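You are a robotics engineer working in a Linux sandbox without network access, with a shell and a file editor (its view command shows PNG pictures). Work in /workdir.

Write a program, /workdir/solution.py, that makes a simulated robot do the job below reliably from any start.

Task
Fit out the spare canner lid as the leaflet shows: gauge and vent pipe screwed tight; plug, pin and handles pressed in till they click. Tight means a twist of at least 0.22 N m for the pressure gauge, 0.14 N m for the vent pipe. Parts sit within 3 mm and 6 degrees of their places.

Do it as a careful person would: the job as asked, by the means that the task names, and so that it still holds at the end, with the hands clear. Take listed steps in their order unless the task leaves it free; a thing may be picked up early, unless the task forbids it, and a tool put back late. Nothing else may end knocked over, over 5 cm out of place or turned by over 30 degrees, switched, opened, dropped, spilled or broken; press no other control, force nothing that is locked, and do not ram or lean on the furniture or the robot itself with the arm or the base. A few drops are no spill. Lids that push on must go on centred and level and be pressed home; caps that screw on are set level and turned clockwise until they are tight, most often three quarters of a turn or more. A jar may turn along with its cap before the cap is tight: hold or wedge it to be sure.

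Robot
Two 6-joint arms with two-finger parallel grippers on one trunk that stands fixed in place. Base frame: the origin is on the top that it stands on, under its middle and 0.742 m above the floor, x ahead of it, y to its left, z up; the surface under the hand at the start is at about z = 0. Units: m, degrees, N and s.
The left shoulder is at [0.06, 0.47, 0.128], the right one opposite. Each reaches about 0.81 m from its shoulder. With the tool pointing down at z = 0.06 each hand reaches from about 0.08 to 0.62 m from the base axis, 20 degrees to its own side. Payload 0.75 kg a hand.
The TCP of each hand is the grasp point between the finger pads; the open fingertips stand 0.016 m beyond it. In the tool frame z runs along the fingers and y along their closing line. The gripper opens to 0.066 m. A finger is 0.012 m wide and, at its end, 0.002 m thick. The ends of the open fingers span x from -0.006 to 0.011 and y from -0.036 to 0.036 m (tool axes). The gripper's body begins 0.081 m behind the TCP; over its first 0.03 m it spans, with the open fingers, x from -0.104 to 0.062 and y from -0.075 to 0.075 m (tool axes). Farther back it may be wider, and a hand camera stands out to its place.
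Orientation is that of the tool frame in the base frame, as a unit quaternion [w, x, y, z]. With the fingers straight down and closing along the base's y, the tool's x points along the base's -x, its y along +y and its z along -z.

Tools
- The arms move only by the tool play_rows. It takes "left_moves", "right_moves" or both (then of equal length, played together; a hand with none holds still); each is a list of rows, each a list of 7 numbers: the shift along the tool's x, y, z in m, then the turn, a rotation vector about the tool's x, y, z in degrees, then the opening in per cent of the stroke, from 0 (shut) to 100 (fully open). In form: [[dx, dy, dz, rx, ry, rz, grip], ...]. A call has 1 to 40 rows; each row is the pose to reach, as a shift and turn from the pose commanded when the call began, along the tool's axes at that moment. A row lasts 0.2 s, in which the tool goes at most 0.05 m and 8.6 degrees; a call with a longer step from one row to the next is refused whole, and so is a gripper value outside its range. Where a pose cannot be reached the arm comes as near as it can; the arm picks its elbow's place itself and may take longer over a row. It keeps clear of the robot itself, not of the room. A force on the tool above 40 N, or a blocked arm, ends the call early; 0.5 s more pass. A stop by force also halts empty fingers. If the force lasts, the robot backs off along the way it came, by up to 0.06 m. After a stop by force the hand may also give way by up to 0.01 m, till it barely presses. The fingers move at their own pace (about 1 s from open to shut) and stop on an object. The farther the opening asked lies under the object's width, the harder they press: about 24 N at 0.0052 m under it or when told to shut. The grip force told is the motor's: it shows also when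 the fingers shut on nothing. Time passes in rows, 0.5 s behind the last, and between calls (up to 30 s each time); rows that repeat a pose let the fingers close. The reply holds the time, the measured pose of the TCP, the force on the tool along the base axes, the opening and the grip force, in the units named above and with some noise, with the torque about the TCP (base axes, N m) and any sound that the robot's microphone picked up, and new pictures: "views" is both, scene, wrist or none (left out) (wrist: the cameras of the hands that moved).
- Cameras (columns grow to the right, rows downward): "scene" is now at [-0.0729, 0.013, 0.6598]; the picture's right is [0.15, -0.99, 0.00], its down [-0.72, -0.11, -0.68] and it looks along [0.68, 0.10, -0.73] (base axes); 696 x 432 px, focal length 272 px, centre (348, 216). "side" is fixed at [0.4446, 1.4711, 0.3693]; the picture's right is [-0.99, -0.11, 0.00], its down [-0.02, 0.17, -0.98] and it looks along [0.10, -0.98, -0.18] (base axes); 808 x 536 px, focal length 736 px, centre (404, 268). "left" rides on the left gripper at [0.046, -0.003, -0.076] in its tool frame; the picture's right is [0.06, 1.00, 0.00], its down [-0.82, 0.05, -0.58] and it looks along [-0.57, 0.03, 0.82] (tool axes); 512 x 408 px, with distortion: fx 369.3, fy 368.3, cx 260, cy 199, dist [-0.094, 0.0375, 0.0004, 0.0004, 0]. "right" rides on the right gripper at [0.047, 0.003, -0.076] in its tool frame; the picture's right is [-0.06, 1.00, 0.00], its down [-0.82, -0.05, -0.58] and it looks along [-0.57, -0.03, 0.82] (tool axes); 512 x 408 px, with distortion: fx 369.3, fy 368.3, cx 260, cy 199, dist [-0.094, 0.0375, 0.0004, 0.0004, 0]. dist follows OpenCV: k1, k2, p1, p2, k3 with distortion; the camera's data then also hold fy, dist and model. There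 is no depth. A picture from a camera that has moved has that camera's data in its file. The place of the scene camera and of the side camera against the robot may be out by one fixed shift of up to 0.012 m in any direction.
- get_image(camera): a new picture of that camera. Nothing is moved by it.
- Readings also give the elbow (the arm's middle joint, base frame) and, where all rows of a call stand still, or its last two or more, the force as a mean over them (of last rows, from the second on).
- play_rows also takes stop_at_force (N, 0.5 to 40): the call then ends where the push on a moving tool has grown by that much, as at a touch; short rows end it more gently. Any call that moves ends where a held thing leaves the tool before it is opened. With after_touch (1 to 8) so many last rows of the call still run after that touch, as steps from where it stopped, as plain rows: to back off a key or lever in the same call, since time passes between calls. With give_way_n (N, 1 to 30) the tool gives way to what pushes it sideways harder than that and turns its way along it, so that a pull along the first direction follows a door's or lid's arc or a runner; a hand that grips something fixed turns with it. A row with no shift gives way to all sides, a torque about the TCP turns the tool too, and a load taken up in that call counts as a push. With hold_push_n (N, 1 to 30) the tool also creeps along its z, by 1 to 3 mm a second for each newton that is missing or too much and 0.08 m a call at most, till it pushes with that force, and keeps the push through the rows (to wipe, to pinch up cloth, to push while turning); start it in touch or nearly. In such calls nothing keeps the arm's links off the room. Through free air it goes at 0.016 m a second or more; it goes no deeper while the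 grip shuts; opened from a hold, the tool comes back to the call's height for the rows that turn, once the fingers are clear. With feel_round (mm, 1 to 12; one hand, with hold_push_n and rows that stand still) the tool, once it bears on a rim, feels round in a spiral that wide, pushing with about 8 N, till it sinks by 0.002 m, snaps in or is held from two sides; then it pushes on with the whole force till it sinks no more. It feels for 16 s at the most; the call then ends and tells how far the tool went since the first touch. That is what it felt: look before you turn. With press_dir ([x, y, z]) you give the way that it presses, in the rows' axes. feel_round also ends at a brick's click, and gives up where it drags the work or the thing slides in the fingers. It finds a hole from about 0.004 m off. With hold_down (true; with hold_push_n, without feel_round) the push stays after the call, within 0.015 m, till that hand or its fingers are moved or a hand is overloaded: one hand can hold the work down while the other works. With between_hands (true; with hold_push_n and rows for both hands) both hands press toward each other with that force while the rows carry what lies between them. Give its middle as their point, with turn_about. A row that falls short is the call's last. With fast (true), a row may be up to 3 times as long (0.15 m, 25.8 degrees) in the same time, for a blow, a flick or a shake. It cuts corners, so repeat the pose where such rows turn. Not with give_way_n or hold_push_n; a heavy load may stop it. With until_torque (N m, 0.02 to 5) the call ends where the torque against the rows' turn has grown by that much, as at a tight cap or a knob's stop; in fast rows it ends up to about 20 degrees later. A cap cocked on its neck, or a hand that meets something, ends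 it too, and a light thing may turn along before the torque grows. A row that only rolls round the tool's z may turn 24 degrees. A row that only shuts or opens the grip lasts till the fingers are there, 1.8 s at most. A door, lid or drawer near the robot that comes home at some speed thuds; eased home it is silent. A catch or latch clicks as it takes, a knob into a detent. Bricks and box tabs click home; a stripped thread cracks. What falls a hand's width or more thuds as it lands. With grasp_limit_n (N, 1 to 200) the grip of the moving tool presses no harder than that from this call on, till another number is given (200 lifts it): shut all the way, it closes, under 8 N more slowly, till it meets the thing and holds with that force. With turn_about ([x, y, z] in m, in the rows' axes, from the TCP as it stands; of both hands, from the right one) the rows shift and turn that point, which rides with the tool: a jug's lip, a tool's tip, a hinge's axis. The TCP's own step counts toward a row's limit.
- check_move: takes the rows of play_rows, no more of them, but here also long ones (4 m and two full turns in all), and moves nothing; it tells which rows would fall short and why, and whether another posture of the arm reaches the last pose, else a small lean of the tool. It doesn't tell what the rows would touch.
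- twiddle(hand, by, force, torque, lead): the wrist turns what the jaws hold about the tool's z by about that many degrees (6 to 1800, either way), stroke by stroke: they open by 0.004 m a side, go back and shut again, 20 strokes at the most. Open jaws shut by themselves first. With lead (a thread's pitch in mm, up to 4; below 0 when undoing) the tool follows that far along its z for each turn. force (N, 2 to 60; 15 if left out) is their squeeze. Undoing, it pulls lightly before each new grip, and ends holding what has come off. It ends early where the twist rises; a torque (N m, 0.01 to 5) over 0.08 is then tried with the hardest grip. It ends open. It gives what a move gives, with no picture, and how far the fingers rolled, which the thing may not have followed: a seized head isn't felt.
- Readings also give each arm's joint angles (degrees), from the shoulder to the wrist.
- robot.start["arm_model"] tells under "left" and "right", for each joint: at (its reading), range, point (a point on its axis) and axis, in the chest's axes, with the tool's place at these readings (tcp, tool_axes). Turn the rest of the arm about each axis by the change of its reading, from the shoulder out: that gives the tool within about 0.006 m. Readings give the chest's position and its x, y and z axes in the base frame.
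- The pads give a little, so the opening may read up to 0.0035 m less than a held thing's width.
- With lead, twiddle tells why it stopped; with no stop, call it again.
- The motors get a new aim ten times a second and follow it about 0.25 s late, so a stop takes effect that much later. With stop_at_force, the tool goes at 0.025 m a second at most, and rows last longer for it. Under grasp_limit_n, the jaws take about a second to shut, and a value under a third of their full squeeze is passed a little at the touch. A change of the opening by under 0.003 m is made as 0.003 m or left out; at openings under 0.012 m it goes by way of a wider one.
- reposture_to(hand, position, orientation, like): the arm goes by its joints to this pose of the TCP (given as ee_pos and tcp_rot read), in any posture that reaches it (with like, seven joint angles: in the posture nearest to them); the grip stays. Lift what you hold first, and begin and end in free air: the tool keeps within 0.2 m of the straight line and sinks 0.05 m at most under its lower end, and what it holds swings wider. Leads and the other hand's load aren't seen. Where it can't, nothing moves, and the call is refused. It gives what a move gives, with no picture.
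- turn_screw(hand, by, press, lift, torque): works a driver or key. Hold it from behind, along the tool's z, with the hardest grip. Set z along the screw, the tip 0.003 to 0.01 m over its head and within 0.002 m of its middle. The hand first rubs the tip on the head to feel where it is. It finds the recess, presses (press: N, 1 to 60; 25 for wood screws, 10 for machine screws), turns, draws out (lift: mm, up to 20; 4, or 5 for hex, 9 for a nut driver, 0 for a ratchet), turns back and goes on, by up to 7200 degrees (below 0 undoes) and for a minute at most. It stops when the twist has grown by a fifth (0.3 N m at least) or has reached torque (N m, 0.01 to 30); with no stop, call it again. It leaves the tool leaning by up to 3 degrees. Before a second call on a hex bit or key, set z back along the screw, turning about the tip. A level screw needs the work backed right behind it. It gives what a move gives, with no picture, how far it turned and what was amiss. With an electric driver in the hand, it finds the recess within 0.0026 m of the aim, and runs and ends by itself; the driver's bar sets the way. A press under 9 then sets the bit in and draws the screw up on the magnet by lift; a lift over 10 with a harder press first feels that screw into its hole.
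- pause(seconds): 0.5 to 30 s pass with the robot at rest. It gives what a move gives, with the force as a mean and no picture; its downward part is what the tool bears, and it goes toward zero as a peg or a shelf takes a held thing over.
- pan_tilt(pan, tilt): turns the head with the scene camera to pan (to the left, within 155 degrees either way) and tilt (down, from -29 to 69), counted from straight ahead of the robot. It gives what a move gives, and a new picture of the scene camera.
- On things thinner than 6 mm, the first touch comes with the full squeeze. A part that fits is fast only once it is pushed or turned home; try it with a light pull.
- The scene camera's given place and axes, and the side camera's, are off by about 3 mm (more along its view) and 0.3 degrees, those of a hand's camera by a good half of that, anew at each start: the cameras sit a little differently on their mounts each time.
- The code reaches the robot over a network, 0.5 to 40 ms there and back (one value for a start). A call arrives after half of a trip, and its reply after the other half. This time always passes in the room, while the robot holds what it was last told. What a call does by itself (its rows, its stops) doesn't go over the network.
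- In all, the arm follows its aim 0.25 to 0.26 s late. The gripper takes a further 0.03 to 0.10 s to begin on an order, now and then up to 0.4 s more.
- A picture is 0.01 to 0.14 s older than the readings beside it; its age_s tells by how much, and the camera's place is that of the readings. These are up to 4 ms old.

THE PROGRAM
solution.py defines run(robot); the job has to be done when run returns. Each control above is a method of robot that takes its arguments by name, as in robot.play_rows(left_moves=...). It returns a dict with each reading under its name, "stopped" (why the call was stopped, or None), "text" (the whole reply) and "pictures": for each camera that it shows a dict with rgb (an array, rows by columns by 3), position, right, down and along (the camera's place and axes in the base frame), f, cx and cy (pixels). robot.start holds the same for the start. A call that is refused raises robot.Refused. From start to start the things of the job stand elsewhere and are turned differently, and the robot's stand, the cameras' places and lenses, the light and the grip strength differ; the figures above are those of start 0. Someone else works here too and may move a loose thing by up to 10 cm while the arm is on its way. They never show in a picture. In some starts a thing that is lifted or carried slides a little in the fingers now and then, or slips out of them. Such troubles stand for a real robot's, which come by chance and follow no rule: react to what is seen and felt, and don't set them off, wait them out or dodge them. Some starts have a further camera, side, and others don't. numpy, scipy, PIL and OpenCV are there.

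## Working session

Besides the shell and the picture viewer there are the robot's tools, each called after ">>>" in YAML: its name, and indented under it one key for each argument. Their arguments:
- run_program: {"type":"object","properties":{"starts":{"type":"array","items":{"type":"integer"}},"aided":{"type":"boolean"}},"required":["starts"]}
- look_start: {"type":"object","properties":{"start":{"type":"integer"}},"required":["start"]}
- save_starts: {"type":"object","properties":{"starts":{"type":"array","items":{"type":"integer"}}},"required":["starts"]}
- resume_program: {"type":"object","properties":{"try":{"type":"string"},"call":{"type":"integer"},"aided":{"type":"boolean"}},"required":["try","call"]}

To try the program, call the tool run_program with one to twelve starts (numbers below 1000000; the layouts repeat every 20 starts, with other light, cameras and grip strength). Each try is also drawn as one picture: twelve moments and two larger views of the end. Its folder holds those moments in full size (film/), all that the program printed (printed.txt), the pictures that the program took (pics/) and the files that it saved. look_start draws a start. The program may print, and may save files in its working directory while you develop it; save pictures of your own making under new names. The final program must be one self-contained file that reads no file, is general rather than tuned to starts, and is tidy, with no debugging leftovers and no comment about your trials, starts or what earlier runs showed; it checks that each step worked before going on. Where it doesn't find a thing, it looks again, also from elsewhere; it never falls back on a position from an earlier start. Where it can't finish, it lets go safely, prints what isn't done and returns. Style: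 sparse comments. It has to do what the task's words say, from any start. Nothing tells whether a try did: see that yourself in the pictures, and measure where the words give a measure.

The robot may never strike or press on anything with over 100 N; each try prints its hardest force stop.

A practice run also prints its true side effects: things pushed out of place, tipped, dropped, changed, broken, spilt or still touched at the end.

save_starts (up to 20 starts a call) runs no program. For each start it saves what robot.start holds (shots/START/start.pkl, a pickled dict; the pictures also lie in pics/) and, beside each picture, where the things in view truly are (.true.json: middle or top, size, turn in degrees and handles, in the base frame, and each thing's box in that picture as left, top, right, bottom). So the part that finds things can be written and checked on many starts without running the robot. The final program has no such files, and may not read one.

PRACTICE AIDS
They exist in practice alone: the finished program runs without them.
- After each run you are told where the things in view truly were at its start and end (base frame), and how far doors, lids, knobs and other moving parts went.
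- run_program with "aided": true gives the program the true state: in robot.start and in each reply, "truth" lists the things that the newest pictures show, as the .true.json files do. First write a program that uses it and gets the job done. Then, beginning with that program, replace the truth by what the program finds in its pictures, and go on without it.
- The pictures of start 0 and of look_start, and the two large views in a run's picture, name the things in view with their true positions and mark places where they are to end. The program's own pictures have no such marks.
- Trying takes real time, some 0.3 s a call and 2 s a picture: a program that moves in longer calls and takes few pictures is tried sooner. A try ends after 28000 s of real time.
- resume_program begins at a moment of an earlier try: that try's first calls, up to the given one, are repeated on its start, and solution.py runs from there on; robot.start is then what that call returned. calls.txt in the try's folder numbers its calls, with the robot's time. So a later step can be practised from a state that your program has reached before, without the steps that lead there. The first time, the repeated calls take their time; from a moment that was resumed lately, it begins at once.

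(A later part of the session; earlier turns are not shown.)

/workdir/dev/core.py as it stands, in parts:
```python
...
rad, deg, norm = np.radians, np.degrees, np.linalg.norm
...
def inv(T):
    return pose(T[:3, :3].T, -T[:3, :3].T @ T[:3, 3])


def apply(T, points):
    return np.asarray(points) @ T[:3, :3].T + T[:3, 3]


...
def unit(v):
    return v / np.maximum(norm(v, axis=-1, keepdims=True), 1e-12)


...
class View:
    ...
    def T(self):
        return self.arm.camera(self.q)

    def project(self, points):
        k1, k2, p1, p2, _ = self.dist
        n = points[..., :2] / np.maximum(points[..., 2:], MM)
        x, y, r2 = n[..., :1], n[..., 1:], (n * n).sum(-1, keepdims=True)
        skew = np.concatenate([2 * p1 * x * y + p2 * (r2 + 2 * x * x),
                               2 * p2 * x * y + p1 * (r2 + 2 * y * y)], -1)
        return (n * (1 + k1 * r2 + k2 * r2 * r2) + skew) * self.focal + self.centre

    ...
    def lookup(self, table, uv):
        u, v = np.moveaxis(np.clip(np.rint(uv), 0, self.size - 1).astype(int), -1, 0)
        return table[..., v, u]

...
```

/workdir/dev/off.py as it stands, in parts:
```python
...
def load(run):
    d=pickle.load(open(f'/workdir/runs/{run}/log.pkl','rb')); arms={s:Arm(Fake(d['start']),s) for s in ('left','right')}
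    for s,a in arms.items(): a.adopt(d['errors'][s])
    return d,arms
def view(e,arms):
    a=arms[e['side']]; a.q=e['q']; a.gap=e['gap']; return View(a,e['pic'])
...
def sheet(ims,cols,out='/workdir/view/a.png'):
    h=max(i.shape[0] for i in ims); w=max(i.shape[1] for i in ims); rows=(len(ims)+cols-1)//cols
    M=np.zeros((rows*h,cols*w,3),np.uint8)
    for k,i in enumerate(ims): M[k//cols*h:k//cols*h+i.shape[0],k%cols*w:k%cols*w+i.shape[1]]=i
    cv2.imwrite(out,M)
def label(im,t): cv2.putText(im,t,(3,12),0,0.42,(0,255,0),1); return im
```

```bash
cd /workdir && cat src/e_plan.py
```

```text
# ---------------------------------------------------------------- planning

def hand_points(gap):
    """Points on the gripper in its tool frame, and the room that each should keep."""
    points = []
    for back in (0, 3, 6, 10, 15, 21, 28, 36, 45, 53, 61, 70):
        low, high = np.interp(back, (0, 68), (-1.1, -26)), np.interp(back, (0, 44, 61), (8.9, 17, 26))
        for x in np.linspace(low, high, 3 + back // 20):
            for y in (0.1 * max(back - 16, 0), 2 + 0.45 * min(back, 55)):
                points += [(x, sign * (y + gap / 2 / MM), 16 - back) for sign in (1, -1)]
    points += itertools.product((-20, 0, 20), np.linspace(-75, 75, 11), (-62,))
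    points += itertools.product((-22, 22), np.linspace(-75, 75, 7), (-85, -111))
    points += itertools.product(np.linspace(-105, -40, 4), (-25, 0, 25), (-85, -135))
    points += itertools.product((32, 47, 62), (-22, 0, 22), (-72, -111))
    points = np.array(points) * MM
    return points, np.interp(points[:, 2], (-0.07, 0.016), (4 * MM, 0))


def limb_points(arm, q):
    chain = [arm.base @ T for T in frames(q + arm.offset)]
    return np.vstack([np.linspace(chain[2][:3, 3], chain[4][:3, 3], 7), apply(chain[5], [(0, 0, -0.15)])])


def arm_solids(arm):
    chain = [arm.base @ T for T in frames(arm.q + arm.offset)]
    return [disc(100, -128, 10).moved(arm.base), disc(60, 0, 310, x=15).moved(chain[1]),
            disc(50, -30, 340).moved(chain[2]), block(83, 75, -200, -65, x=-21).moved(chain[5]),
            block(25, 60, -65, 16).moved(chain[5])]


class Grasp:
    """A way to hold a part: the tool's pose in the part's frame, and what that costs."""

    def __init__(self, kind, index, azimuth, slant, depth):
        frame, self.width = kind.grips[index]
        self.key = index, slant, depth, 0 if kind.round else azimuth
        self.upright = slant == 0 and frame[2, 2] > 0.9 and frame[0, 3] == 0
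        self.pad = np.array([0 if self.upright and kind.finish == 'screw' else 3, 0, 16 - depth]) * MM
        self.T = frame @ spin(Z, azimuth) @ spin(Y, 180 - slant) @ shift(-self.pad)
        self.opening = min(self.width + 14 * MM, STROKE)
        self.cost = 2.5 / depth + 20 * abs(frame[0, 3]) - 0.5 * self.upright


class Planner:
    """Chooses grasps, viewpoints and routes that the arm reaches and that touch nothing."""

    def __init__(self, job, arm, without=None):
        self.arm, self.scene = arm, job.scene(arm, without)
        self.hands, self.known = {}, {}

    def hand(self, gap):
        if gap not in self.hands:
            self.hands[gap] = hand_points(gap)
        return self.hands[gap]

    def room(self, tools, gap, extra=()):
        points, margins = self.hand(gap)
        return clearance(np.array([apply(T, points) for T in tools]), margins, self.scene + list(extra))

    def strain(self, tools):
        """How awkward these tool poses are for the arm; None if it cannot take them one after another."""
        qs = [self.arm.joints(T) for T in tools]
        if any(q is None for q in qs) or np.abs(np.diff(qs, axis=0)).max(initial=0) > 0.8:
            return None
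        q = deg(qs[0])
        return ((angle(tools[0][:3, 2], -Z) / 50) ** 2 + (q[5] / 300) ** 2 + (q[3] / 150) ** 2
                + max(0, 55 - q[2]) ** 2 / 600 + max(0, 35 - q[4]) ** 2 / 400)

    def pick_poses(self, T, grasp):
        at = T @ grasp.T
        return [at, shift(Z * 0.035) @ at, at @ shift(-Z * 0.02), at @ shift(-Z * 0.045)]

    def pick_cost(self, kind, T, grasp):
        at, _, *back = self.pick_poses(T, grasp)
        own = placed(kind.shape, T)
        room = min(self.room([at], grasp.width + 2 * MM), self.room([at], grasp.opening))
        if room < 0.8 * MM or self.room([at, *back], grasp.opening, own) < 0.8 * MM:
            return None
        if self.room([at], grasp.width + 2 * MM, own) < -1.2 * MM:
            return None
        if clearance(limb_points(self.arm, self.arm.joints(at)), 0.05, self.scene) < 0:
            return None
        return 0.8 * np.exp(-room / (2.5 * MM))

    def place_poses(self, kind, T, grasp):
        at = shift(Z * kind.drop) @ T @ grasp.T
        return [at, shift(Z * (kind.entry + 0.02)) @ at, at @ shift(-Z * 0.04)]

    def best_place(self, kind, seats, grasp):
        """The cheapest of these places for a part in this grasp, as (cost, place)."""
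        options = [(self.strain(self.place_poses(kind, T, grasp)), k) for k, T in enumerate(seats)]
        best = np.inf, None
        for strain, k in sorted(option for option in options if option[0] is not None):
            if strain >= best[0]:
                break
            at, above, back = self.place_poses(kind, seats[k], grasp)
            room = min(self.room([at, between(at, above, 0.5), above], grasp.width),
                       self.room([at, back], grasp.opening))
            if room > 0.5 * MM:
                best = min(best, (strain + 0.8 * np.exp(-room / (2.5 * MM)), seats[k]), key=lambda option: option[0])
        return best

    def picks(self, kind, T):
        """Reachable grasps of a part that lies at T, with their strain."""
            slants = [0, 180] + [s * a for s in (1, -1) for a in (12, 25, 33, 40, 47, 54, 62, 75, 90, 105, 120, 130, 140, 150, 165)]
            self.known[kind] = [Grasp(kind, *choice) for choice in itertools.product(
                range(len(kind.grips)), range(0, 360, 15 if kind.round else 180), slants, (2.5, 4, 6, 9, 13))]
        grasps = self.known[kind]
        tools = T @ np.array([grasp.T for grasp in grasps])
        tips = apply_all(tools, np.array([[-1, 0, 16], [9, 0, 16], [-104, 0, -81], [68, 0, -66]]) * MM)
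        fair = (tools[:, 2, 2] < -0.4) & (np.abs(tools[:, 2, 1]) < 0.5) & (tips[..., 2].min(1) > 0)
        found = []
        for k in np.flatnonzero(fair):
            if self.arm.joints(tools[k]) is not None:
                strain = self.strain(self.pick_poses(T, grasps[k]))
                if strain is not None:
                    found.append((strain + grasps[k].cost + 2 * tools[k, 2, 1] ** 2, grasps[k]))
        return sorted(found, key=lambda pick: pick[0])

    def transfer(self, kind, T, seats, places, picks=None):
        """The best (cost, grasp, place) that takes a part from T to one of the seats in one go."""
        best = np.inf, None, None
        for cost, grasp in self.picks(kind, T) if picks is None else picks:
            if cost >= best[0]:
                break
            if grasp.key not in places:
                cost_there, seat = self.best_place(kind, seats, grasp)
                places[grasp.key] = cost_there, seat if seat is None else seat @ grasp.T
            if cost + places[grasp.key][0] < best[0]:
                extra = self.pick_cost(kind, T, grasp)
                if extra is not None and cost + extra + places[grasp.key][0] < best[0]:
                    best = cost + extra + places[grasp.key][0], grasp, places[grasp.key][1] @ inv(grasp.T)
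        return best

    def route(self, goal, load=np.zeros((0, 3))):
        """Joint positions that lead to the goal through free air."""
        arm = self.arm
        points, margins = self.hand(round(arm.gap, 3))
        points, margins = np.vstack([points[::2], load]), np.r_[margins[::2], np.zeros(len(load))]

        def room(qs, wanted):
            wanted = np.reshape(wanted, (-1, 1))
            return min(clearance(np.array([apply(arm.tool(q), points) for q in qs]), margins + wanted, self.scene),
                       clearance(np.array([limb_points(arm, q) for q in qs]), 0.045 + wanted, self.scene))

        ends = [min(room([q], 0) - 2 * MM, 0.018) for q in (arm.q, goal)]

        def free(stops):
            qs = np.vstack([np.linspace(a, b, 2 + int(np.abs(b - a).max() / rad(5))) for a, b in zip(stops, stops[1:])])
            tips = np.array([arm.tool(q)[:3, 3] for q in qs])
            wanted = np.minimum(ends[0] + 0.25 * norm(tips - tips[0], axis=1), ends[1] + 0.25 * norm(tips - tips[-1], axis=1))
            return room(qs, np.minimum(wanted, 0.018)) > 0

        if free([arm.q, goal]):
            return [goal]
        for lift in (8, 16, 26, 38):
            up = rad([0, -lift, 0.35 * lift, 0, 0, 0])
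            for stops in ([(arm.q + goal) / 2 + up], [arm.q + up], [goal + up], [arm.q + up, goal + up]):
                if all((q > LOW).all() for q in stops) and free([arm.q, *stops, goal]):
                    return stops + [goal]
        return None

    def viewpoints(self, point, distance, count, others=()):
        """Joint positions from which the camera sees a point from well separated directions."""
        options = []
        for yaw, pitch, far in itertools.product(range(0, 360, 20), (-25, -5, 15), (1, 1.25)):
            T = self.arm.aimed_at(point, yaw, pitch, distance * far)
            q, eye = self.arm.joints(T), (T @ self.arm.mount)[:3, 3]
            if q is not None and not covered(self.scene, [point + 0.015 * unit(eye - point)], eye)[0]:
                options.append((q, T, unit(eye - point), far))
        chosen, last, rays = [], self.arm.q, list(others)
        while options and len(chosen) < count:
            merit = [min([60] + [angle(ray, other) for other in rays]) - 40 * far
                     - 5 * np.abs(q - last).max() + 10 * ray[2] for q, _, ray, far in options]
            q, T, ray, _ = options.pop(int(np.argmax(merit)))
            if self.room([T], STROKE) > 0.02 and T[2, 3] > point[2] + 0.045:
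                chosen.append(q)
                rays.append(ray)
                last = q
        return chosen

    def overviews(self, spots, turn):
        """Joint positions from which, between them, the camera sees these spots from above."""
        arm, sight, options = self.arm, self.arm.sight, []
        inner = cv2.erode(sight.free.astype(np.uint8), np.ones((37, 37), np.uint8)) > 0
        for spot, yaw, pitch in itertools.product(spots[::len(spots) // 30 + 1], range(turn, 360, 60), (-22, 5)):
            T = arm.aimed_at(spot, yaw, pitch, 0.29)
            q, camera = arm.joints(T), T @ arm.mount
            if q is not None and abs(q[5]) < rad(125):
                local, rays = apply(inv(camera), spots), camera[:3, 3] - spots
                shown = sight.lookup(inner, sight.project(local)) & (local[:, 2] > 0.1) & (norm(rays, axis=1) < 0.38)
                options.append((q, T, shown & (unit(rays)[:, 2] > 0.6) & ~covered(self.scene, spots, camera[:3, 3])))
        chosen, unseen = [], np.ones(len(spots), bool)
        while options:
            q, T, shown = options.pop(int(np.argmax([(option[2] & unseen).sum() for option in options])))
            if (shown & unseen).sum() < 3:
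                break
            if self.room([T], STROKE) > 0.025 and clearance(limb_points(arm, q), 0.07, self.scene) > 0:
                chosen.append(q)
                unseen &= ~shown
        return sorted(chosen, key=lambda q: -arm.sign * q[0])
```

```bash
cd /workdir && cat src/f_job.py; cat dev/logger.py dev/off.py dev/mk.sh
```

```text
# ---------------------------------------------------------------- the job

class Job:
    def __init__(self, robot):
        self.arms = {side: Arm(robot, side) for side in ('left', 'right')}
        self.parts = [Part(WASHER, 'right', 0, 0, 56.4), Part(GAUGE, 'right', 0, 0, 60.4),
                      Part(VENT, 'left', 0, 72, 55.3), Part(WEIGHT, 'left', 0, 72, 73.2),
                      Part(RING, 'left', 0, 72, 77.3), Part(RING, 'left', 0, 72, 84.3),
                      Part(PLUG, 'right', 0, -72, 54.4), Part(PIN, 'right', -72, 0, 54.3),
                      Part(HANDLE, 'left', 0, 160.4, 28.2), Part(HANDLE, 'right', 0, -160.4, 28.2)]
        self.leaflet = [block(80, 280, 0, 310, x=80).moved(shift((0.178, 0.22, 0)) @ spin(Y, 30)),
                        block(100, 280, 0, 10, x=280, y=220)]

    def scene(self, arm, without=None):
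        """Everything that this arm has to keep clear of."""
        other = self.arms['right' if arm.side == 'left' else 'left']
        solids = BOARD + LID + HOLDERS + self.leaflet + arm_solids(other) + arm_solids(arm)[:1]
        solids += [disc(55, 0, 700).moved(arm.base @ inv(arm.shoulder))]
        return solids + [solid for part in self.parts if part is not without for solid in part.solids()]

    def go(self, arm, q, held=None):
        load = np.zeros((0, 3)) if held is None else apply(held.in_hand, held.kind.hull[::3])
        stops = None if q is None else Planner(self, arm, held).route(q, load)
        if stops is None:
            raise Trouble('no free way')
        arm.swing(*stops)

    def park(self, arm):
        self.go(arm, rad([-10 * arm.sign, -25, 95, 0, 105, 0]))

    def calibrate(self, arm):
        g = arm.sign
        plan = [((0, 0.04 * g, 0.04), -60 * g, -5, 0.33), ((0, 0.06 * g, 0.04), -10 * g, -15, 0.25),
                ((0, 0.16 * g, 0.03), 10 * g, 10, 0.24), ((0, 0.06 * g, 0.04), -75 * g, 25, 0.24),
                ((0, 0.07 * g, 0.04), -120 * g, -15, 0.23), ((0, 0.14 * g, 0.03), -170 * g, 0, 0.25)]
        for point, yaw, pitch, distance in plan:
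            q = arm.joints(arm.aimed_at(np.array(point), yaw, pitch, distance))
            if q is None:
                continue
            arm.swing(q)
            view = arm.look()
            if not arm.sightings:
                arm.sight, (arm.finger_info, arm.finger_pull) = view, view.mount_from_fingers()
            fit = locate(LID, view, *((0.02, 3) if arm.sightings else (0.13, 12)))
            note_view('cal', view, quality=fit.quality)
            if fit.quality > 0.42:
                arm.calibrate(view, fit)

    def look_round(self, arm, point, count, distance=0.17, without=None):
        views = []
        for q in Planner(self, arm, without).viewpoints(point, distance, count):
            self.go(arm, q)
            views.append(arm.look())
            note_view('round', views[-1], point=point)
        return views

    def recognise(self, kind, views, centre, reach):
        guesses = search(kind, views, centre, reach)
        if kind is HANDLE:
            guesses += [T @ shift(2 * kind.middle) @ spin(X, 180) for T in guesses[:3]]
        reaches = (10, 8, 6, 4, 3, 2, 2) if kind.radius > 0.03 else (6, 4, 3, 2, 2)
        return max((Fit(kind.shape, T, views, spread(8, 15), reaches, slop=1) for T in guesses),
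                   key=lambda fit: fit.quality)

    def examine(self, part, centre):
        arm, kind = self.arms[part.side], part.kind
        part.views = self.look_round(arm, centre, 3, 0.15 + kind.radius, part)
        fit = self.recognise(kind, part.views, centre, [0.012] * 3)
        part.T = tidy(kind, fit.T)
        return fit

    def seats(self, part):
        return [part.seat @ spin(Z, a) for a in range(0, 360, 180 if part.kind is HANDLE else 15)]

    def pick(self, part, grasp):
        arm, kind = self.arms[part.side], part.kind
        arm.fingers(STROKE)
        self.go(arm, arm.joints(part.T @ grasp.T @ shift(-Z * 0.045)))
        view = arm.look()
        alone = Fit(kind.shape, part.T, [view], spread(1.5, 2))
        fit = Fit(kind.shape, part.T, part.views + [view] * 2, spread(3, 5), slop=1.5)
        note_view('pre', view, T=fit.T, kind=kind.name)
        say('pre', alone.quality, fit.quality, inv(part.T) @ alone.T, inv(part.T) @ fit.T)
        part.T = fit.T
        at = part.T @ grasp.T
        arm.fingers(grasp.opening)
        arm.slide(at @ shift(-Z * 0.012), step=0.008)
        arm.settle(at @ shift(-Z * 0.012), grasp.pad, within=(1.2, 1.2, 2), tilt=1.5, tries=4)
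        arm.slide(at, step=0.003)
        ok = arm.settle(at, grasp.pad, within=(0.7, 0.7, 0.7), tries=6)
        before = arm.tool()
        arm.fingers(0, rows=2)
        say('grip', ok, inv(at) @ before, inv(at) @ arm.tool(), arm.gap * 1e3, grasp.width * 1e3, arm.reply[arm.side + '_grip_force'])
        part.in_hand = inv(before) @ part.T
        part.in_hand[1, 3] -= apply(part.in_hand, apply(grasp.T, grasp.pad))[1]
        part.T = None
        arm.slide(shift(Z * 0.035) @ arm.tool(), step=0.005)
        self.check_hold(part)

    def check_hold(self, part):
        arm = self.arms[part.side]
        view = arm.look()
        guess = arm.tool() @ part.in_hand
        fit = max((Fit(part.kind.shape, guess, [view], spread(1.5, 3), (reach, 6, 4, 3, 2)) for reach in (6, 10, 16)),
                  key=lambda fit: fit.quality)
        note_view('held', view, T=fit.T, kind=part.kind.name)
        say('held', fit.quality, fit.count, inv(arm.tool()) @ fit.T @ inv(guess) @ arm.tool(), arm.gap * 1e3, truth_of(arm, part, fit.T))
        part.in_hand = inv(arm.tool()) @ fit.T
        return view

    def screw(self, part):
        """Turn a part that stands on its stud clockwise, stroke by stroke, until it is tight."""
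        arm, kind = self.arms[part.side], part.kind
        grasp = Grasp(kind, len(kind.grips) - 1, 0, 0, 4.5 if kind.round else 13)
        opening = grasp.width + 9 * MM if kind.round else STROKE
        planner = Planner(self, arm, part)
        q = next(q for q in (arm.joints(seat @ grasp.T) for seat in self.seats(part)) if q is not None)
        tool = lambda roll: arm.tool(np.r_[q[:5], rad(roll)])
        rolls = np.arange(-168, 169, 4)
        free = [planner.room([tool(roll)], opening) > 2 * MM for roll in rolls]
        window = max((list(run) for ok, run in itertools.groupby(rolls, dict(zip(rolls, free)).get) if ok), key=len)
        say('window', window[0], window[-1])
        arm.fingers(opening)
        self.go(arm, arm.joints(shift(Z * 0.06) @ tool(window[0])))
        arm.slide(shift(Z * 0.008) @ tool(window[0]), step=0.006)
        arm.settle(shift(Z * 0.008) @ tool(window[0]), within=(0.8, 0.8, 1.5))
        arm.slide(tool(window[0]), step=0.003)
        arm.settle(tool(window[0]), within=(0.6, 0.6, 0.8))
        total = 0
        for stroke in range(30):
            arm.fingers(0, rows=2)
            start = arm.q[5]
            stopped = arm.roll(window[-1], until_torque=0.3)
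            total += deg(arm.q[5] - start)
            say(stroke, total, inv(part.seat) @ arm.tool(), arm.torque, arm.gap * 1e3)
            if stopped:
                return
            arm.fingers(opening, rows=2)
            arm.roll(window[0])
            arm.settle(tool(window[0]), within=(0.8, 0.8, 1), tilt=2, tries=4)


def tidy(kind, T):
    """The same pose of a round part, turned about its axis so that its y is level."""
    if kind in (WASHER, RING) and T[2, 2] < 0:
        T = T @ shift(2 * kind.middle) @ spin(X, 180)
    return T @ spin(Z, deg(np.arctan2(T[2, 1], T[2, 0]))) if kind.round else T


import pickle,time as _time
LOG=[]; CALLS=[0]; TRUTH={}; T0=_time.time()
np.set_printoptions(suppress=True,linewidth=250,precision=3)
def note(tag,**kw): LOG.append(dict(tag=tag,call=CALLS[0],**kw))
def note_view(tag,v,**kw):
    a=v.arm; p=a.reply['pictures'][a.side]
    note(tag,side=a.side,q=v.q,gap=v.gap,pic=p,truth=a.reply.get('truth'),errors=a.errors.copy(),t=a.reply['time_s'],**kw)
def fmt(x):
    if isinstance(x,np.ndarray) and x.shape==(4,4): return '['+' '.join('%.1f'%v for v in untwist(x)*[1e3,1e3,1e3,57.3,57.3,57.3])+']'
    if isinstance(x,np.ndarray): return '('+' '.join('%.2f'%v for v in x.ravel())+')'
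    if isinstance(x,float): return '%.2f'%x
    return str(x)
def say(*a): print('%d|%.0f'%(CALLS[0],_time.time()-T0),*map(fmt,a),flush=True)
NAMES={'washer':'gauge washer','gauge':'pressure gauge','vent pipe':'vent pipe','weight':'regulator weight','ring':'weight ring','plug':'safety plug','pin':'lock pin','handle':'lid handle'}
def truth_of(arm,part,T):
    c=apply(T,part.kind.middle); ts=[t for t in arm.reply.get('truth') or [] if t['name']==NAMES[part.kind.name]]
    if not ts or 'lid' not in TRUTH: return ''
    t=min(ts,key=lambda t:norm(t['centre']-TRUTH['lid']-c)); return 'true-est %s tilt %s/%.1f yaw %s'%(fmt((t['centre']-TRUTH['lid']-c)*1e3),t['tilt'],angle(T[:3,2],Z),t['yaw'])
class Counting:
    def __init__(s,r): s.r=r; s.start=r.start; s.Refused=r.Refused
    def __getattr__(s,n):
        f=getattr(s.r,n)
        def g(*a,**k):
            CALLS[0]+=1; r=f(*a,**k)
            if isinstance(r,dict):
                if r.get('stopped'): say('  STOPPED',r['stopped'])
                for key in r:
                    if 'sound' in key or 'heard' in key: say('  SOUND',key,r[key])
            return r
        return g
def freeze(job):
    return dict(arms={s:{k:(v if k!='reply' else {a:b for a,b in v.items() if a!='pictures'}) for k,v in a.__dict__.items() if k not in('robot','sight')} for s,a in job.arms.items()},
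      parts=[{k:v for k,v in p.__dict__.items() if k not in('kind','views','grasp')} for p in job.parts],truth=dict(TRUTH),call=CALLS[0],
      job={k:v for k,v in job.__dict__.items() if isinstance(v,np.ndarray)})
MARKS={}
def mark(job,name): MARKS[name]=pickle.loads(pickle.dumps(freeze(job))); say('MARK',name)
def thaw(robot,run,name):
    d=pickle.load(open(f'/workdir/runs/{run}/log.pkl','rb')); m=d['marks'][name]; now=robot.start; robot.start=d['start']; job=Job(robot)
    for s,a in job.arms.items(): a.sight=View(a,d['start']['pictures'][s]); a.__dict__.update(m['arms'][s])
    for p,v in zip(job.parts,m['parts']): p.__dict__.update(v)
    job.__dict__.update(m.get('job',{})); TRUTH.update(m['truth']); CALLS[0]=m['call']; return job
def save_log(arms,start):
    pickle.dump(dict(log=LOG,start=start,errors={s:a.errors for s,a in arms.items()},marks=MARKS,trace=TRACE),open('log.pkl','wb'))
def seed_truth(job,robot):
    tr={}
    for t in robot.start['truth']: tr.setdefault(t['name'],[]).append(np.array(t['centre']))
    TRUTH['lid']=lid=tr['spare canner lid'][0]*[1,1,0]
    for p in job.parts:
        cs=tr.get(NAMES[p.kind.name],[])
        if p.kind is HANDLE: cs[:]=sorted(cs,key=lambda c:c[1]*(1 if p.side=='right' else -1))
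        if cs: p.centre=cs.pop(0)-lid; p.T=shift(p.centre-p.kind.middle)
TRACE=[]
_play=Arm.play
def _traced(self,aims,**o):
    a0=self.aim.copy()
    try: return _play(self,aims,**o)
    finally: TRACE.append(dict(call=CALLS[0],side=self.side,a0=a0,a1=np.array(aims[-1]),q=self.q.copy(),F=self.force.copy(),M=self.torque,gap=self.gap,t=self.reply['time_s'],o=list(o),wind=self.wind.copy(),tool=self.tool(),n=len(aims)))
Arm.play=_traced
import sys,pickle,glob,time; sys.path.insert(0,'/workdir/dev')
from core import *
np.set_printoptions(suppress=True,linewidth=220,precision=4)
class Fake:
    def __init__(s,start): s.start=start
def load(run):
    d=pickle.load(open(f'/workdir/runs/{run}/log.pkl','rb')); arms={s:Arm(Fake(d['start']),s) for s in ('left','right')}
    for s,a in arms.items(): a.adopt(d['errors'][s])
    return d,arms
def view(e,arms):
    a=arms[e['side']]; a.q=e['q']; a.gap=e['gap']; return View(a,e['pic'])
def show(x): return (np.array(x)*[1e3,1e3,1e3,57.3,57.3,57.3]).round(1)
def overlay(v,items,sc=2,crop=None,flip=True,sp=3):
    im=cv2.resize(v.rgb[...,::-1],None,fx=sc,fy=sc,interpolation=cv2.INTER_CUBIC)
    for k,(shape,T) in enumerate(items):
        _,uv,_,_,seen=v.sample(shape,T,sp)
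        for u in uv[seen]: cv2.circle(im,tuple(((u+.5)*sc*8-4).round().astype(int)),5,[(0,255,0),(255,0,255),(255,255,0),(0,0,255)][k%4],-1,cv2.LINE_AA,3)
    if crop is not None:
        (u,w),h=crop; h=int(h*sc); u=int(np.clip(u,0,511)*sc); w=int(np.clip(w,0,407)*sc); im=cv2.copyMakeBorder(im,h,h,h,h,0)[w:w+2*h,u:u+2*h]
    return im[::-1,::-1].copy() if flip else im
def sheet(ims,cols,out='/workdir/view/a.png'):
    h=max(i.shape[0] for i in ims); w=max(i.shape[1] for i in ims); rows=(len(ims)+cols-1)//cols
    M=np.zeros((rows*h,cols*w,3),np.uint8)
    for k,i in enumerate(ims): M[k//cols*h:k//cols*h+i.shape[0],k%cols*w:k%cols*w+i.shape[1]]=i
    cv2.imwrite(out,M)
def label(im,t): cv2.putText(im,t,(3,12),0,0.42,(0,255,0),1); return im
#!/bin/bash
cd /workdir; cat src/[a-y]_*.py dev/logger.py > dev/core.py; cat dev/core.py "$@" > solution.py; python3 -c "import ast;ast.parse(open('solution.py').read())"
```

```bash
cd /workdir && for f in dev/x.py dev/t5.py dev/t6.py dev/t7.py dev/t8.py dev/t9.py dev/t10.py dev/t11.py dev/t12.py dev/t13.py dev/t14.py dev/v4.py dev/v5.py dev/tr.py; do echo "### $f"; cat $f; done; ls runs; df -h /workdir | tail -1
```

```text
### dev/x.py
def rd(a,tag=''):
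    r=a.reply; s=a.side
    say('   ',tag,'F',np.array(r[s+'_contact_force']),'M',np.array(r[s+'_wrist_torque']),'gap %.1f grip %.1f'%(a.gap*1e3,r[s+'_grip_force']),'aim-q',deg(a.aim-a.q+sag(a.q)))
    note('rd',side=s,q=a.q.copy(),aim=a.aim.copy(),F=r[s+'_contact_force'],M=r[s+'_wrist_torque'])
def where(a,p,seat): return inv(seat)@a.tool()@p.in_hand
def hover(job,p):
    a=job.arms[p.side]; k=p.kind
    c,g,seat=Planner(job,a,p).transfer(k,p.T,job.seats(p),{}); say(k.name,'plan',c,g.key)
    if not hasattr(p,'views'): p.views=[]
    job.pick(p,g)
    job.go(a,a.joints(shift(Z*(k.entry+.02))@seat@inv(p.in_hand)),p)
    v=job.check_hold(p)
    f=Fit(LID,np.eye(4),[v],spread(1,.3),others=placed(k.shape,a.tool()@p.in_hand)); say('lid',f.quality,f.count,(apply(f.T,seat[:3,3])-seat[:3,3])*1e3)
    p.target=seat; p.opening=g.opening
    T=lambda h: shift(Z*h)@seat@inv(p.in_hand); tip=p.in_hand[:3,3]
    a.slide(T(k.entry+.004),step=.004); ok=a.settle(T(k.entry+.002),tip); say('settled',ok,where(a,p,seat)); rd(a)
def lower(job,p,to,step=.002,each=.004):
    a=job.arms[p.side]; seat=p.target; T=lambda h: shift(Z*h)@seat@inv(p.in_hand)
    h=where(a,p,seat)[2,3]
    while h>to+1e-5:
        h=max(h-each,to); a.slide(T(h),step=step,touching=True); say('  to %.1f'%(h*1e3),where(a,p,seat)); rd(a)
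def peek(job,p,tag='peek'):
    a=job.arms['left' if p.side=='right' else 'right']; pt=p.seat[:3,3]+Z*.012
    qs=Planner(job,a).viewpoints(pt,.17,1)
    if qs: job.go(a,qs[0]); note_view(tag,a.look()); say('peek',truth_of(a,p,p.seat))
def letgo(job,p):
    a=job.arms[p.side]; p.T=a.tool()@p.in_hand; a.fingers(p.opening,rows=2); rd(a,'open'); a.slide(a.tool()@shift(-Z*.05),step=.005); v=a.look(); note_view('after',v)
    f=Fit(p.kind.shape,p.seat if p.kind.round else p.T,[v],spread(3,3)); say('after',f.quality,inv(p.seat)@f.T,truth_of(a,p,p.seat))
def words(a): print('   >>',[l for l in a.reply['text'].split('\n') if not l.startswith(('left_','right_','chest','time','head'))])
def feel(a,push,wide=None,rows=3,**kw):
    d=(a.shoulder@frames(a.aim)[-1])[:3,:3].T@-Z; t=a.reply['time_s']
    if wide: kw['feel_round']=wide
    a.play([a.aim]*rows,hold_push_n=push,press_dir=d.tolist(),**kw); a.lose_aim(); say('felt',a.reply['time_s']-t); words(a); rd(a)
### dev/t5.py
def run(robot):
    robot=Counting(robot); job=thaw(robot,'016_start4','turned')
    try: run2(robot,job)
    finally: save_log(job.arms,robot.start)
def run2(robot,job):
    p=job.parts[1]; a=job.arms['right']; total=838
    for stroke in range(4):
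        a.relax(); T=a.tool(); n=1 if stroke==0 and 0 else 1
        at=pose(facing(deg(np.arctan2(-T[1,0],-T[0,0])))[:3,:3],[0,0,T[2,3]])
        a.fingers(STROKE,rows=2); a.slide(shift(Z*.022)@at,step=.008); q=a.q.copy(); back=180 if stroke==0 or 1 else 360
        at=at@spin(Z,-180); a.swing(a.joints(shift(Z*.022)@at)); a.fingers(.04); a.slide(at,step=.006); a.settle(at); a.fingers(0,rows=2); rd(a,'gripped'); t0=a.tool(); q0=a.q[5]
        for k in range(1):
            aims=[a.aim+rad([0,0,0,0,0,7*j]) for j in range(1,25)]
            if aims[-1][5]>rad(172): break
            t=a.reply['time_s']; a.play(aims,until_torque=.25); say(a.reply['time_s']-t); say(k,total+deg(a.q[5]-q0),inv(t0)@a.tool(),truth_of(a,p,p.seat)); rd(a)
            if a.reply['stopped']: print(a.reply['text']); mark(job,'tight'); return
        total+=deg(a.q[5]-q0)
    mark(job,'turned')
### dev/t6.py
def run(robot):
    robot=Counting(robot); now=robot.start; job=thaw(robot,'017_start4','tight'); CALLS[0]=300
    a=job.arms['right']; a.read(now); a.lose_aim(); p=job.parts[1]; q0=a.q[5]
    a.play([a.aim+rad([0,0,0,0,0,7*j]) for j in range(1,9)])
    for k in range(40):
        a.play([a.aim+rad([0,0,0,0,0,1.5])]*2,views='wrist' if k%3==0 else 'none'); r=a.reply
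        tr={t['name']:(t['yaw'],t['centre']) for t in r.get('truth',[]) if t['name'] in('pressure gauge','spare canner lid')}
        say(deg(a.q[5]-q0),'lead',deg(a.aim[5]-a.q[5]),'Mz',r['right_wrist_torque'][2],'gap',a.gap*1e3,tr if k%3==0 else '',[l for l in r['text'].split('\n') if not l.startswith(('left','right','chest','time'))])
        if r['right_wrist_torque'][2]>1.6: break
### dev/t7.py
def run(robot):
    robot=Counting(robot); job=thaw(robot,'017_start4','tight')
    try: run2(robot,job)
    finally: save_log(job.arms,robot.start)
def run2(robot,job):
    a=job.arms['right']; L=job.arms['left']; p=job.parts[1]
    p.T=p.seat@spin(Z,-126+90+180); a.relax(); a.fingers(STROKE,rows=2); a.slide(shift(Z*.04)@a.tool()); 
    job.go(a,a.joints(shift((0,-.22,.14))@facing(90,0)))
    T=shift((0,.14,.19))@facing(-90,55); job.go(L,L.joints(T))
    for yaw,gap in ((90,66),(0,66),(180,66),(90,20),(-60,20)):
        a.fingers(gap*MM); job.go(a,a.joints(shift((0,-.22,.14))@facing(yaw,0))); note_view('hand',L.look(),tool=a.tool(),g=a.gap)
    job.park(a); job.park(L); mark(job,'parked')
### dev/t8.py
def run(robot):
    robot=Counting(robot); job=thaw(robot,'019_start4','parked')
    try: run2(robot,job)
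    finally: save_log(job.arms,robot.start)
def run2(robot,job):
    L=job.arms['left']; g=job.parts[1]
    vs=job.look_round(L,g.seat[:3,3]+Z*.04,1,.2,g)
    f=max((Fit(GAUGE.shape,g.seat@spin(Z,y),vs,spread(1,(1,1,10))) for y in range(0,180,15)),key=lambda f:f.quality)
    say('gauge',f.quality,inv(g.seat)@f.T,truth_of(L,g,f.T)); g.T=f.T
    p=job.parts[2]; hover(job,p); mark(job,'vent hover'); peek(job,p); lower(job,p,0,each=.003); peek(job,p)
    mark(job,'vent down'); L.relax(); letgo(job,p); peek(job,p); job.park(job.arms['right']); mark(job,'vent stands')
### dev/t9.py
def run(robot):
    robot=Counting(robot); job=thaw(robot,'020_start4','vent down')
    try: run2(robot,job)
    finally: save_log(job.arms,robot.start)
def run2(robot,job):
    L=job.arms['left']; R=job.arms['right']; p=job.parts[2]
    L.relax(); say(where(L,p,p.seat)); feel(L,8,5); say(where(L,p,p.target)); note_view('peek',R.look()); say(truth_of(R,p,p.seat)); job.check_hold(p)
    mark(job,'vent down'); letgo(job,p); note_view('peek',R.look()); say(truth_of(R,p,p.seat)); job.park(R); mark(job,'vent stands')
### dev/t10.py
def run(robot):
    robot=Counting(robot); job=thaw(robot,'022_start4','stop')
    try: run2(robot,job)
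    finally: save_log(job.arms,robot.start)
def run2(robot,job):
    L=job.arms['left']; R=job.arms['right']; p=job.parts[2]; p.T=shift(Z*.004)@p.seat
    L.fingers(.036,rows=2); L.slide(shift(Z*.06)@L.tool())
    job.screw(p); q0=L.q[5]; mark(job,'stop')
    for k in range(30):
        L.play([L.aim+ROLL*rad(2)]*2,views='wrist' if k%3==0 else 'none')
        say(deg(L.q[5]-q0),'lead',deg(L.aim[5]-L.q[5]),'M',L.torque,truth_of(L,p,p.seat) if k%3==0 else ''); 
        if 'crack' in L.reply['text'] or 'sound' in L.reply['text']: words(L)
        if L.torque>1.2 or L.aim[5]>rad(170): break
### dev/t11.py
def run(robot):
    robot=Counting(robot); job=thaw(robot,'023_start4','stop')
    try: run2(robot,job)
    finally: save_log(job.arms,robot.start)
def run2(robot,job):
    L=job.arms['left']; R=job.arms['right']; p=job.parts[2]; p.T=p.seat; g=job.parts[1]
    job.go(R,R.joints(shift((.02,-.12,.17))@facing(110,50)))
    L.fingers(.036,rows=2); pts,_=hand_points(.036)
    for r in range(60,135,5):
        L.roll(r); v=R.look(); note_view('step',v,point=np.array([0,.03,.12]),tool=L.tool())
        P=apply(L.tool(),pts); d=np.min([s.distance(P) for s in g.solids()],0); f=pts[:,2]>-.06
        say(deg(L.q[5]),L.torque,truth_of(R,g,g.seat),'finger',d[f].min()*1e3,pts[f][d[f].argmin()]*1e3,'rest',d[~f].min()*1e3,inv(p.seat)@L.tool())
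### dev/t12.py
def run(robot):
    robot=Counting(robot); job=thaw(robot,'029_start4','done9')
    try: run2(robot,job)
    finally: save_log(job.arms,robot.start)
def run2(robot,job):
    L=job.arms['left']; R=job.arms['right']
    for k in (8,):
        p=job.parts[k]; a=job.arms[p.side]
        if k==8: job.park(R)
        f=job.examine(p,apply(p.T,p.kind.middle)); say(f.quality,truth_of(a,p,p.T))
        hover(job,p); mark(job,'hover%d'%k); lower(job,p,0,each=.003)
        a.relax(); letgo(job,p); mark(job,'released')
        a.fingers(0); at=pose(a.tool()[:3,:3]); at=pose(turn_onto(at[:3,2],-Z)@at[:3,:3],apply(p.seat,Z*.039))@shift(-X*.004); a.settle(shift(Z*.003)@at) if not a.slide(shift(Z*.003)@at) else 0
        for F in (5,10,15,20,25,30):
            a.push(F); words(a); rd(a); say(inv(at)@a.tool())
        a.push(1); a.slide(shift(Z*.04)@a.tool()); a.fingers(STROKE); a.look(); say(truth_of(a,p,p.seat))
### dev/t13.py
def run(robot):
    robot=Counting(robot); now=robot.start; job=thaw(robot,'026_start4','part3'); CALLS[0]=515
    print(now['text']); job.arms['left'].read(now); job.arms['left'].lose_aim(); job.arms['left'].opening=.059
    try: run2(robot,job)
    finally: save_log(job.arms,robot.start)
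def run2(robot,job):
    L=job.arms['left']; R=job.arms['right']; p=job.parts[3]; pt=np.array([0,.072,.09])
    R.fingers(STROKE); L.slide(shift(Z*.08)@L.tool()); job.park(L)
    for yaw,pitch in ((30,45),(140,45),(50,10)):
        q=R.joints(R.aimed_at(pt,yaw,pitch,.17))
        if q is None: continue
        job.go(R,q); note_view('peek',R.look(),point=pt)
        for k in (2,3,4): say(truth_of(R,job.parts[k],job.parts[k].seat))
### dev/t14.py
def run(robot):
    robot=Counting(robot); job=Job(robot)
    try: run2(robot,job)
    finally: save_log(job.arms,robot.start)
def run2(robot,job):
    seed_truth(job,robot); rng=np.random.default_rng(1)
    for a in job.arms.values(): a.swing(rad([-10*a.sign,-25,95,0,105,0]))
    for a in job.arms.values():
        job.calibrate(a); say(a.side,len(a.sightings),a.errors*([1e3]*3+[57.3]*9+[1e3]*3+[57.3]*3))
        spots=np.array([(x,y*a.sign,.02) for x in np.arange(-.21,.25,.03) for y in np.arange(.03,.46,.03) if np.hypot(x,y)>.15 and (a.sign<0 or x<.18)])
        qs=Planner(job,a).overviews(spots,0); say('overviews',len(qs))
        for q in qs:
            try: job.go(a,q); note_view('survey',a.look())
            except Trouble as e: say(e)
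        for k,p in enumerate(job.parts):
            if p.side!=a.side or p.kind in(WASHER,RING) or not hasattr(p,'centre'): continue
            c=p.centre+rng.normal(size=3)*.003
            for q in Planner(job,a,p).viewpoints(c,.15+p.kind.radius,3):
                try: job.go(a,q); note_view('close',a.look(),point=c,part=k,kind=p.kind.name)
                except Trouble as e: say(p.kind.name,e)
        job.park(a)
### dev/v4.py
from off import *
d,arms=load(sys.argv[1]); tags=sys.argv[2].split(','); sc=float(sys.argv[3]); cols=int(sys.argv[4]); h=int(sys.argv[5]) if len(sys.argv)>5 else 0
K={k.name:k for k in (WASHER,RING,VENT,WEIGHT,PLUG,PIN,HANDLE,GAUGE)}
ims=[]
for k,e in enumerate(d['log']):
    if 'pic' in e and (e['tag'] in tags or str(k) in tags or tags==['all']):
        arms[e['side']].adopt(e['errors']); v=view(e,arms); items=[]; crop=None
        if 'T' in e and 'kind' in e:
            items=[(K[e['kind']].shape,e['T'])]
            if h: crop=(v.pixels(apply(e['T'],K[e['kind']].middle)),h)
        elif 'point' in e and h: crop=(v.pixels(e['point']),h)
        elif h: crop=((256,204),h)
        ims.append(label(overlay(v,items,sc,crop,sp=5),'%d %s %s %.1f'%(k,e['tag'],e['side'],e['gap']*1e3)))
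sheet(ims,cols); print([(k,e['tag']) for k,e in enumerate(d['log']) if 'pic' in e])
### dev/v5.py
from off import *
ims=[]
for run in sys.argv[1].split(','):
    d,arms=load(run); es=[e for e in d['log'] if e['tag']=='survey']
    for side in ('left','right'):
        for e in [e for e in es if e['side']==side][1:5:int(sys.argv[2])]: ims.append(label(overlay(view(e,arms),[],.8),run[4:]+' '+side))
sheet(ims,4)
### dev/tr.py
from off import *
d=pickle.load(open(f'/workdir/runs/{sys.argv[1]}/log.pkl','rb')); last={}
for e in d['trace']:
    p=last.get(e['side'],e); last[e['side']]=e
    if int(sys.argv[2])<=e['call']<=int(sys.argv[3]):
        f=lambda v,k=2:' '.join('%6.*f'%(k,x) for x in v)
        print(e['call'],e['side'][0],'n%2d'%e['n'],'daim',f(deg(e['a1']-e['a0'])),'|dq',f(deg(e['q']-p['q'])),'|lead',f(deg(e['a1']-e['q']+sag(e['q']))),'|p',f(e['tool'][:3,3]*1e3,1),'F',f(e['F'],1),'%.1f'%(e['gap']*1e3),' '.join(e['o']))
002_start3
003_start0
004_start0
005_start0
005_start1
005_start5
006_start0
007_start1
008_start1
009_start0
009_start4
009_start8
010_start4
011_start4
012_start4
013_start4
014_start4
015_start4
016_start4
017_start4
018_start4
019_start4
020_start4
021_start4
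022_start4
023_start4
024_start4
025_start4
026_start4
027_start4
028_start4
029_start4
030_start4
031_start21
031_start22
031_start23
031_start25
031_start26
031_start27
031_start28
031_start29
032_start30
032_start31
032_start32
032_start33
032_start34
032_start35
032_start36
032_start37
032_start38
032_start39
032_start40
032_start44
/dev/vda        252G  3.3G   78G   5% /
```

View /workdir/start0/pics/000_scene.png

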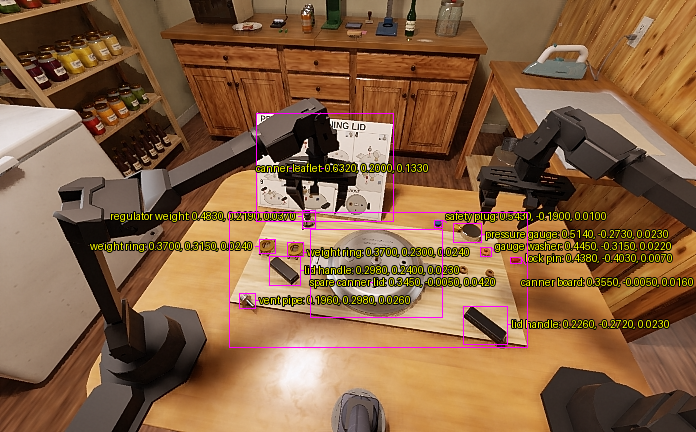

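```bash
cd /workdir/dev && ./mk.sh >/dev/null; cat > v6.py <<'E'
from off import *
runs=sorted(r.split('/')[-1] for r in glob.glob('/workdir/runs/03[12]_*'))
ims=[]
for run in runs:
    d,arms=load(run); es=[e for e in d['log'] if e['tag']=='survey']
    xs=np.arange(.28,-.26,-.002); ys=np.arange(.5,-.5,-.002); P=np.stack(np.meshgrid(xs,ys,[.012],indexing='ij'),-1)[:,:,0]
    best=np.zeros(P.shape[:2]); M=np.zeros(P.shape,np.uint8)
    for e in es:
        v=view(e,arms); L=apply(inv(v.T),P); uv=v.project(L); ok=v.lookup(v.free,uv)&(L[...,2]>.05)&(norm(L[...,:2],axis=-1)<L[...,2])
        w=ok*unit(v.T[:3,3]-P)[...,2]; im=cv2.remap(cv2.GaussianBlur(v.rgb,(0,0),.8),uv.astype(np.float32),None,cv2.INTER_LINEAR)
        M[w>best]=im[w>best]; best=np.maximum(best,w)
    ims.append(label(M[...,::-1].copy(),run[4:]))
sheet(ims,4)
E
python3 v6.py
```

```text
(no output)
```

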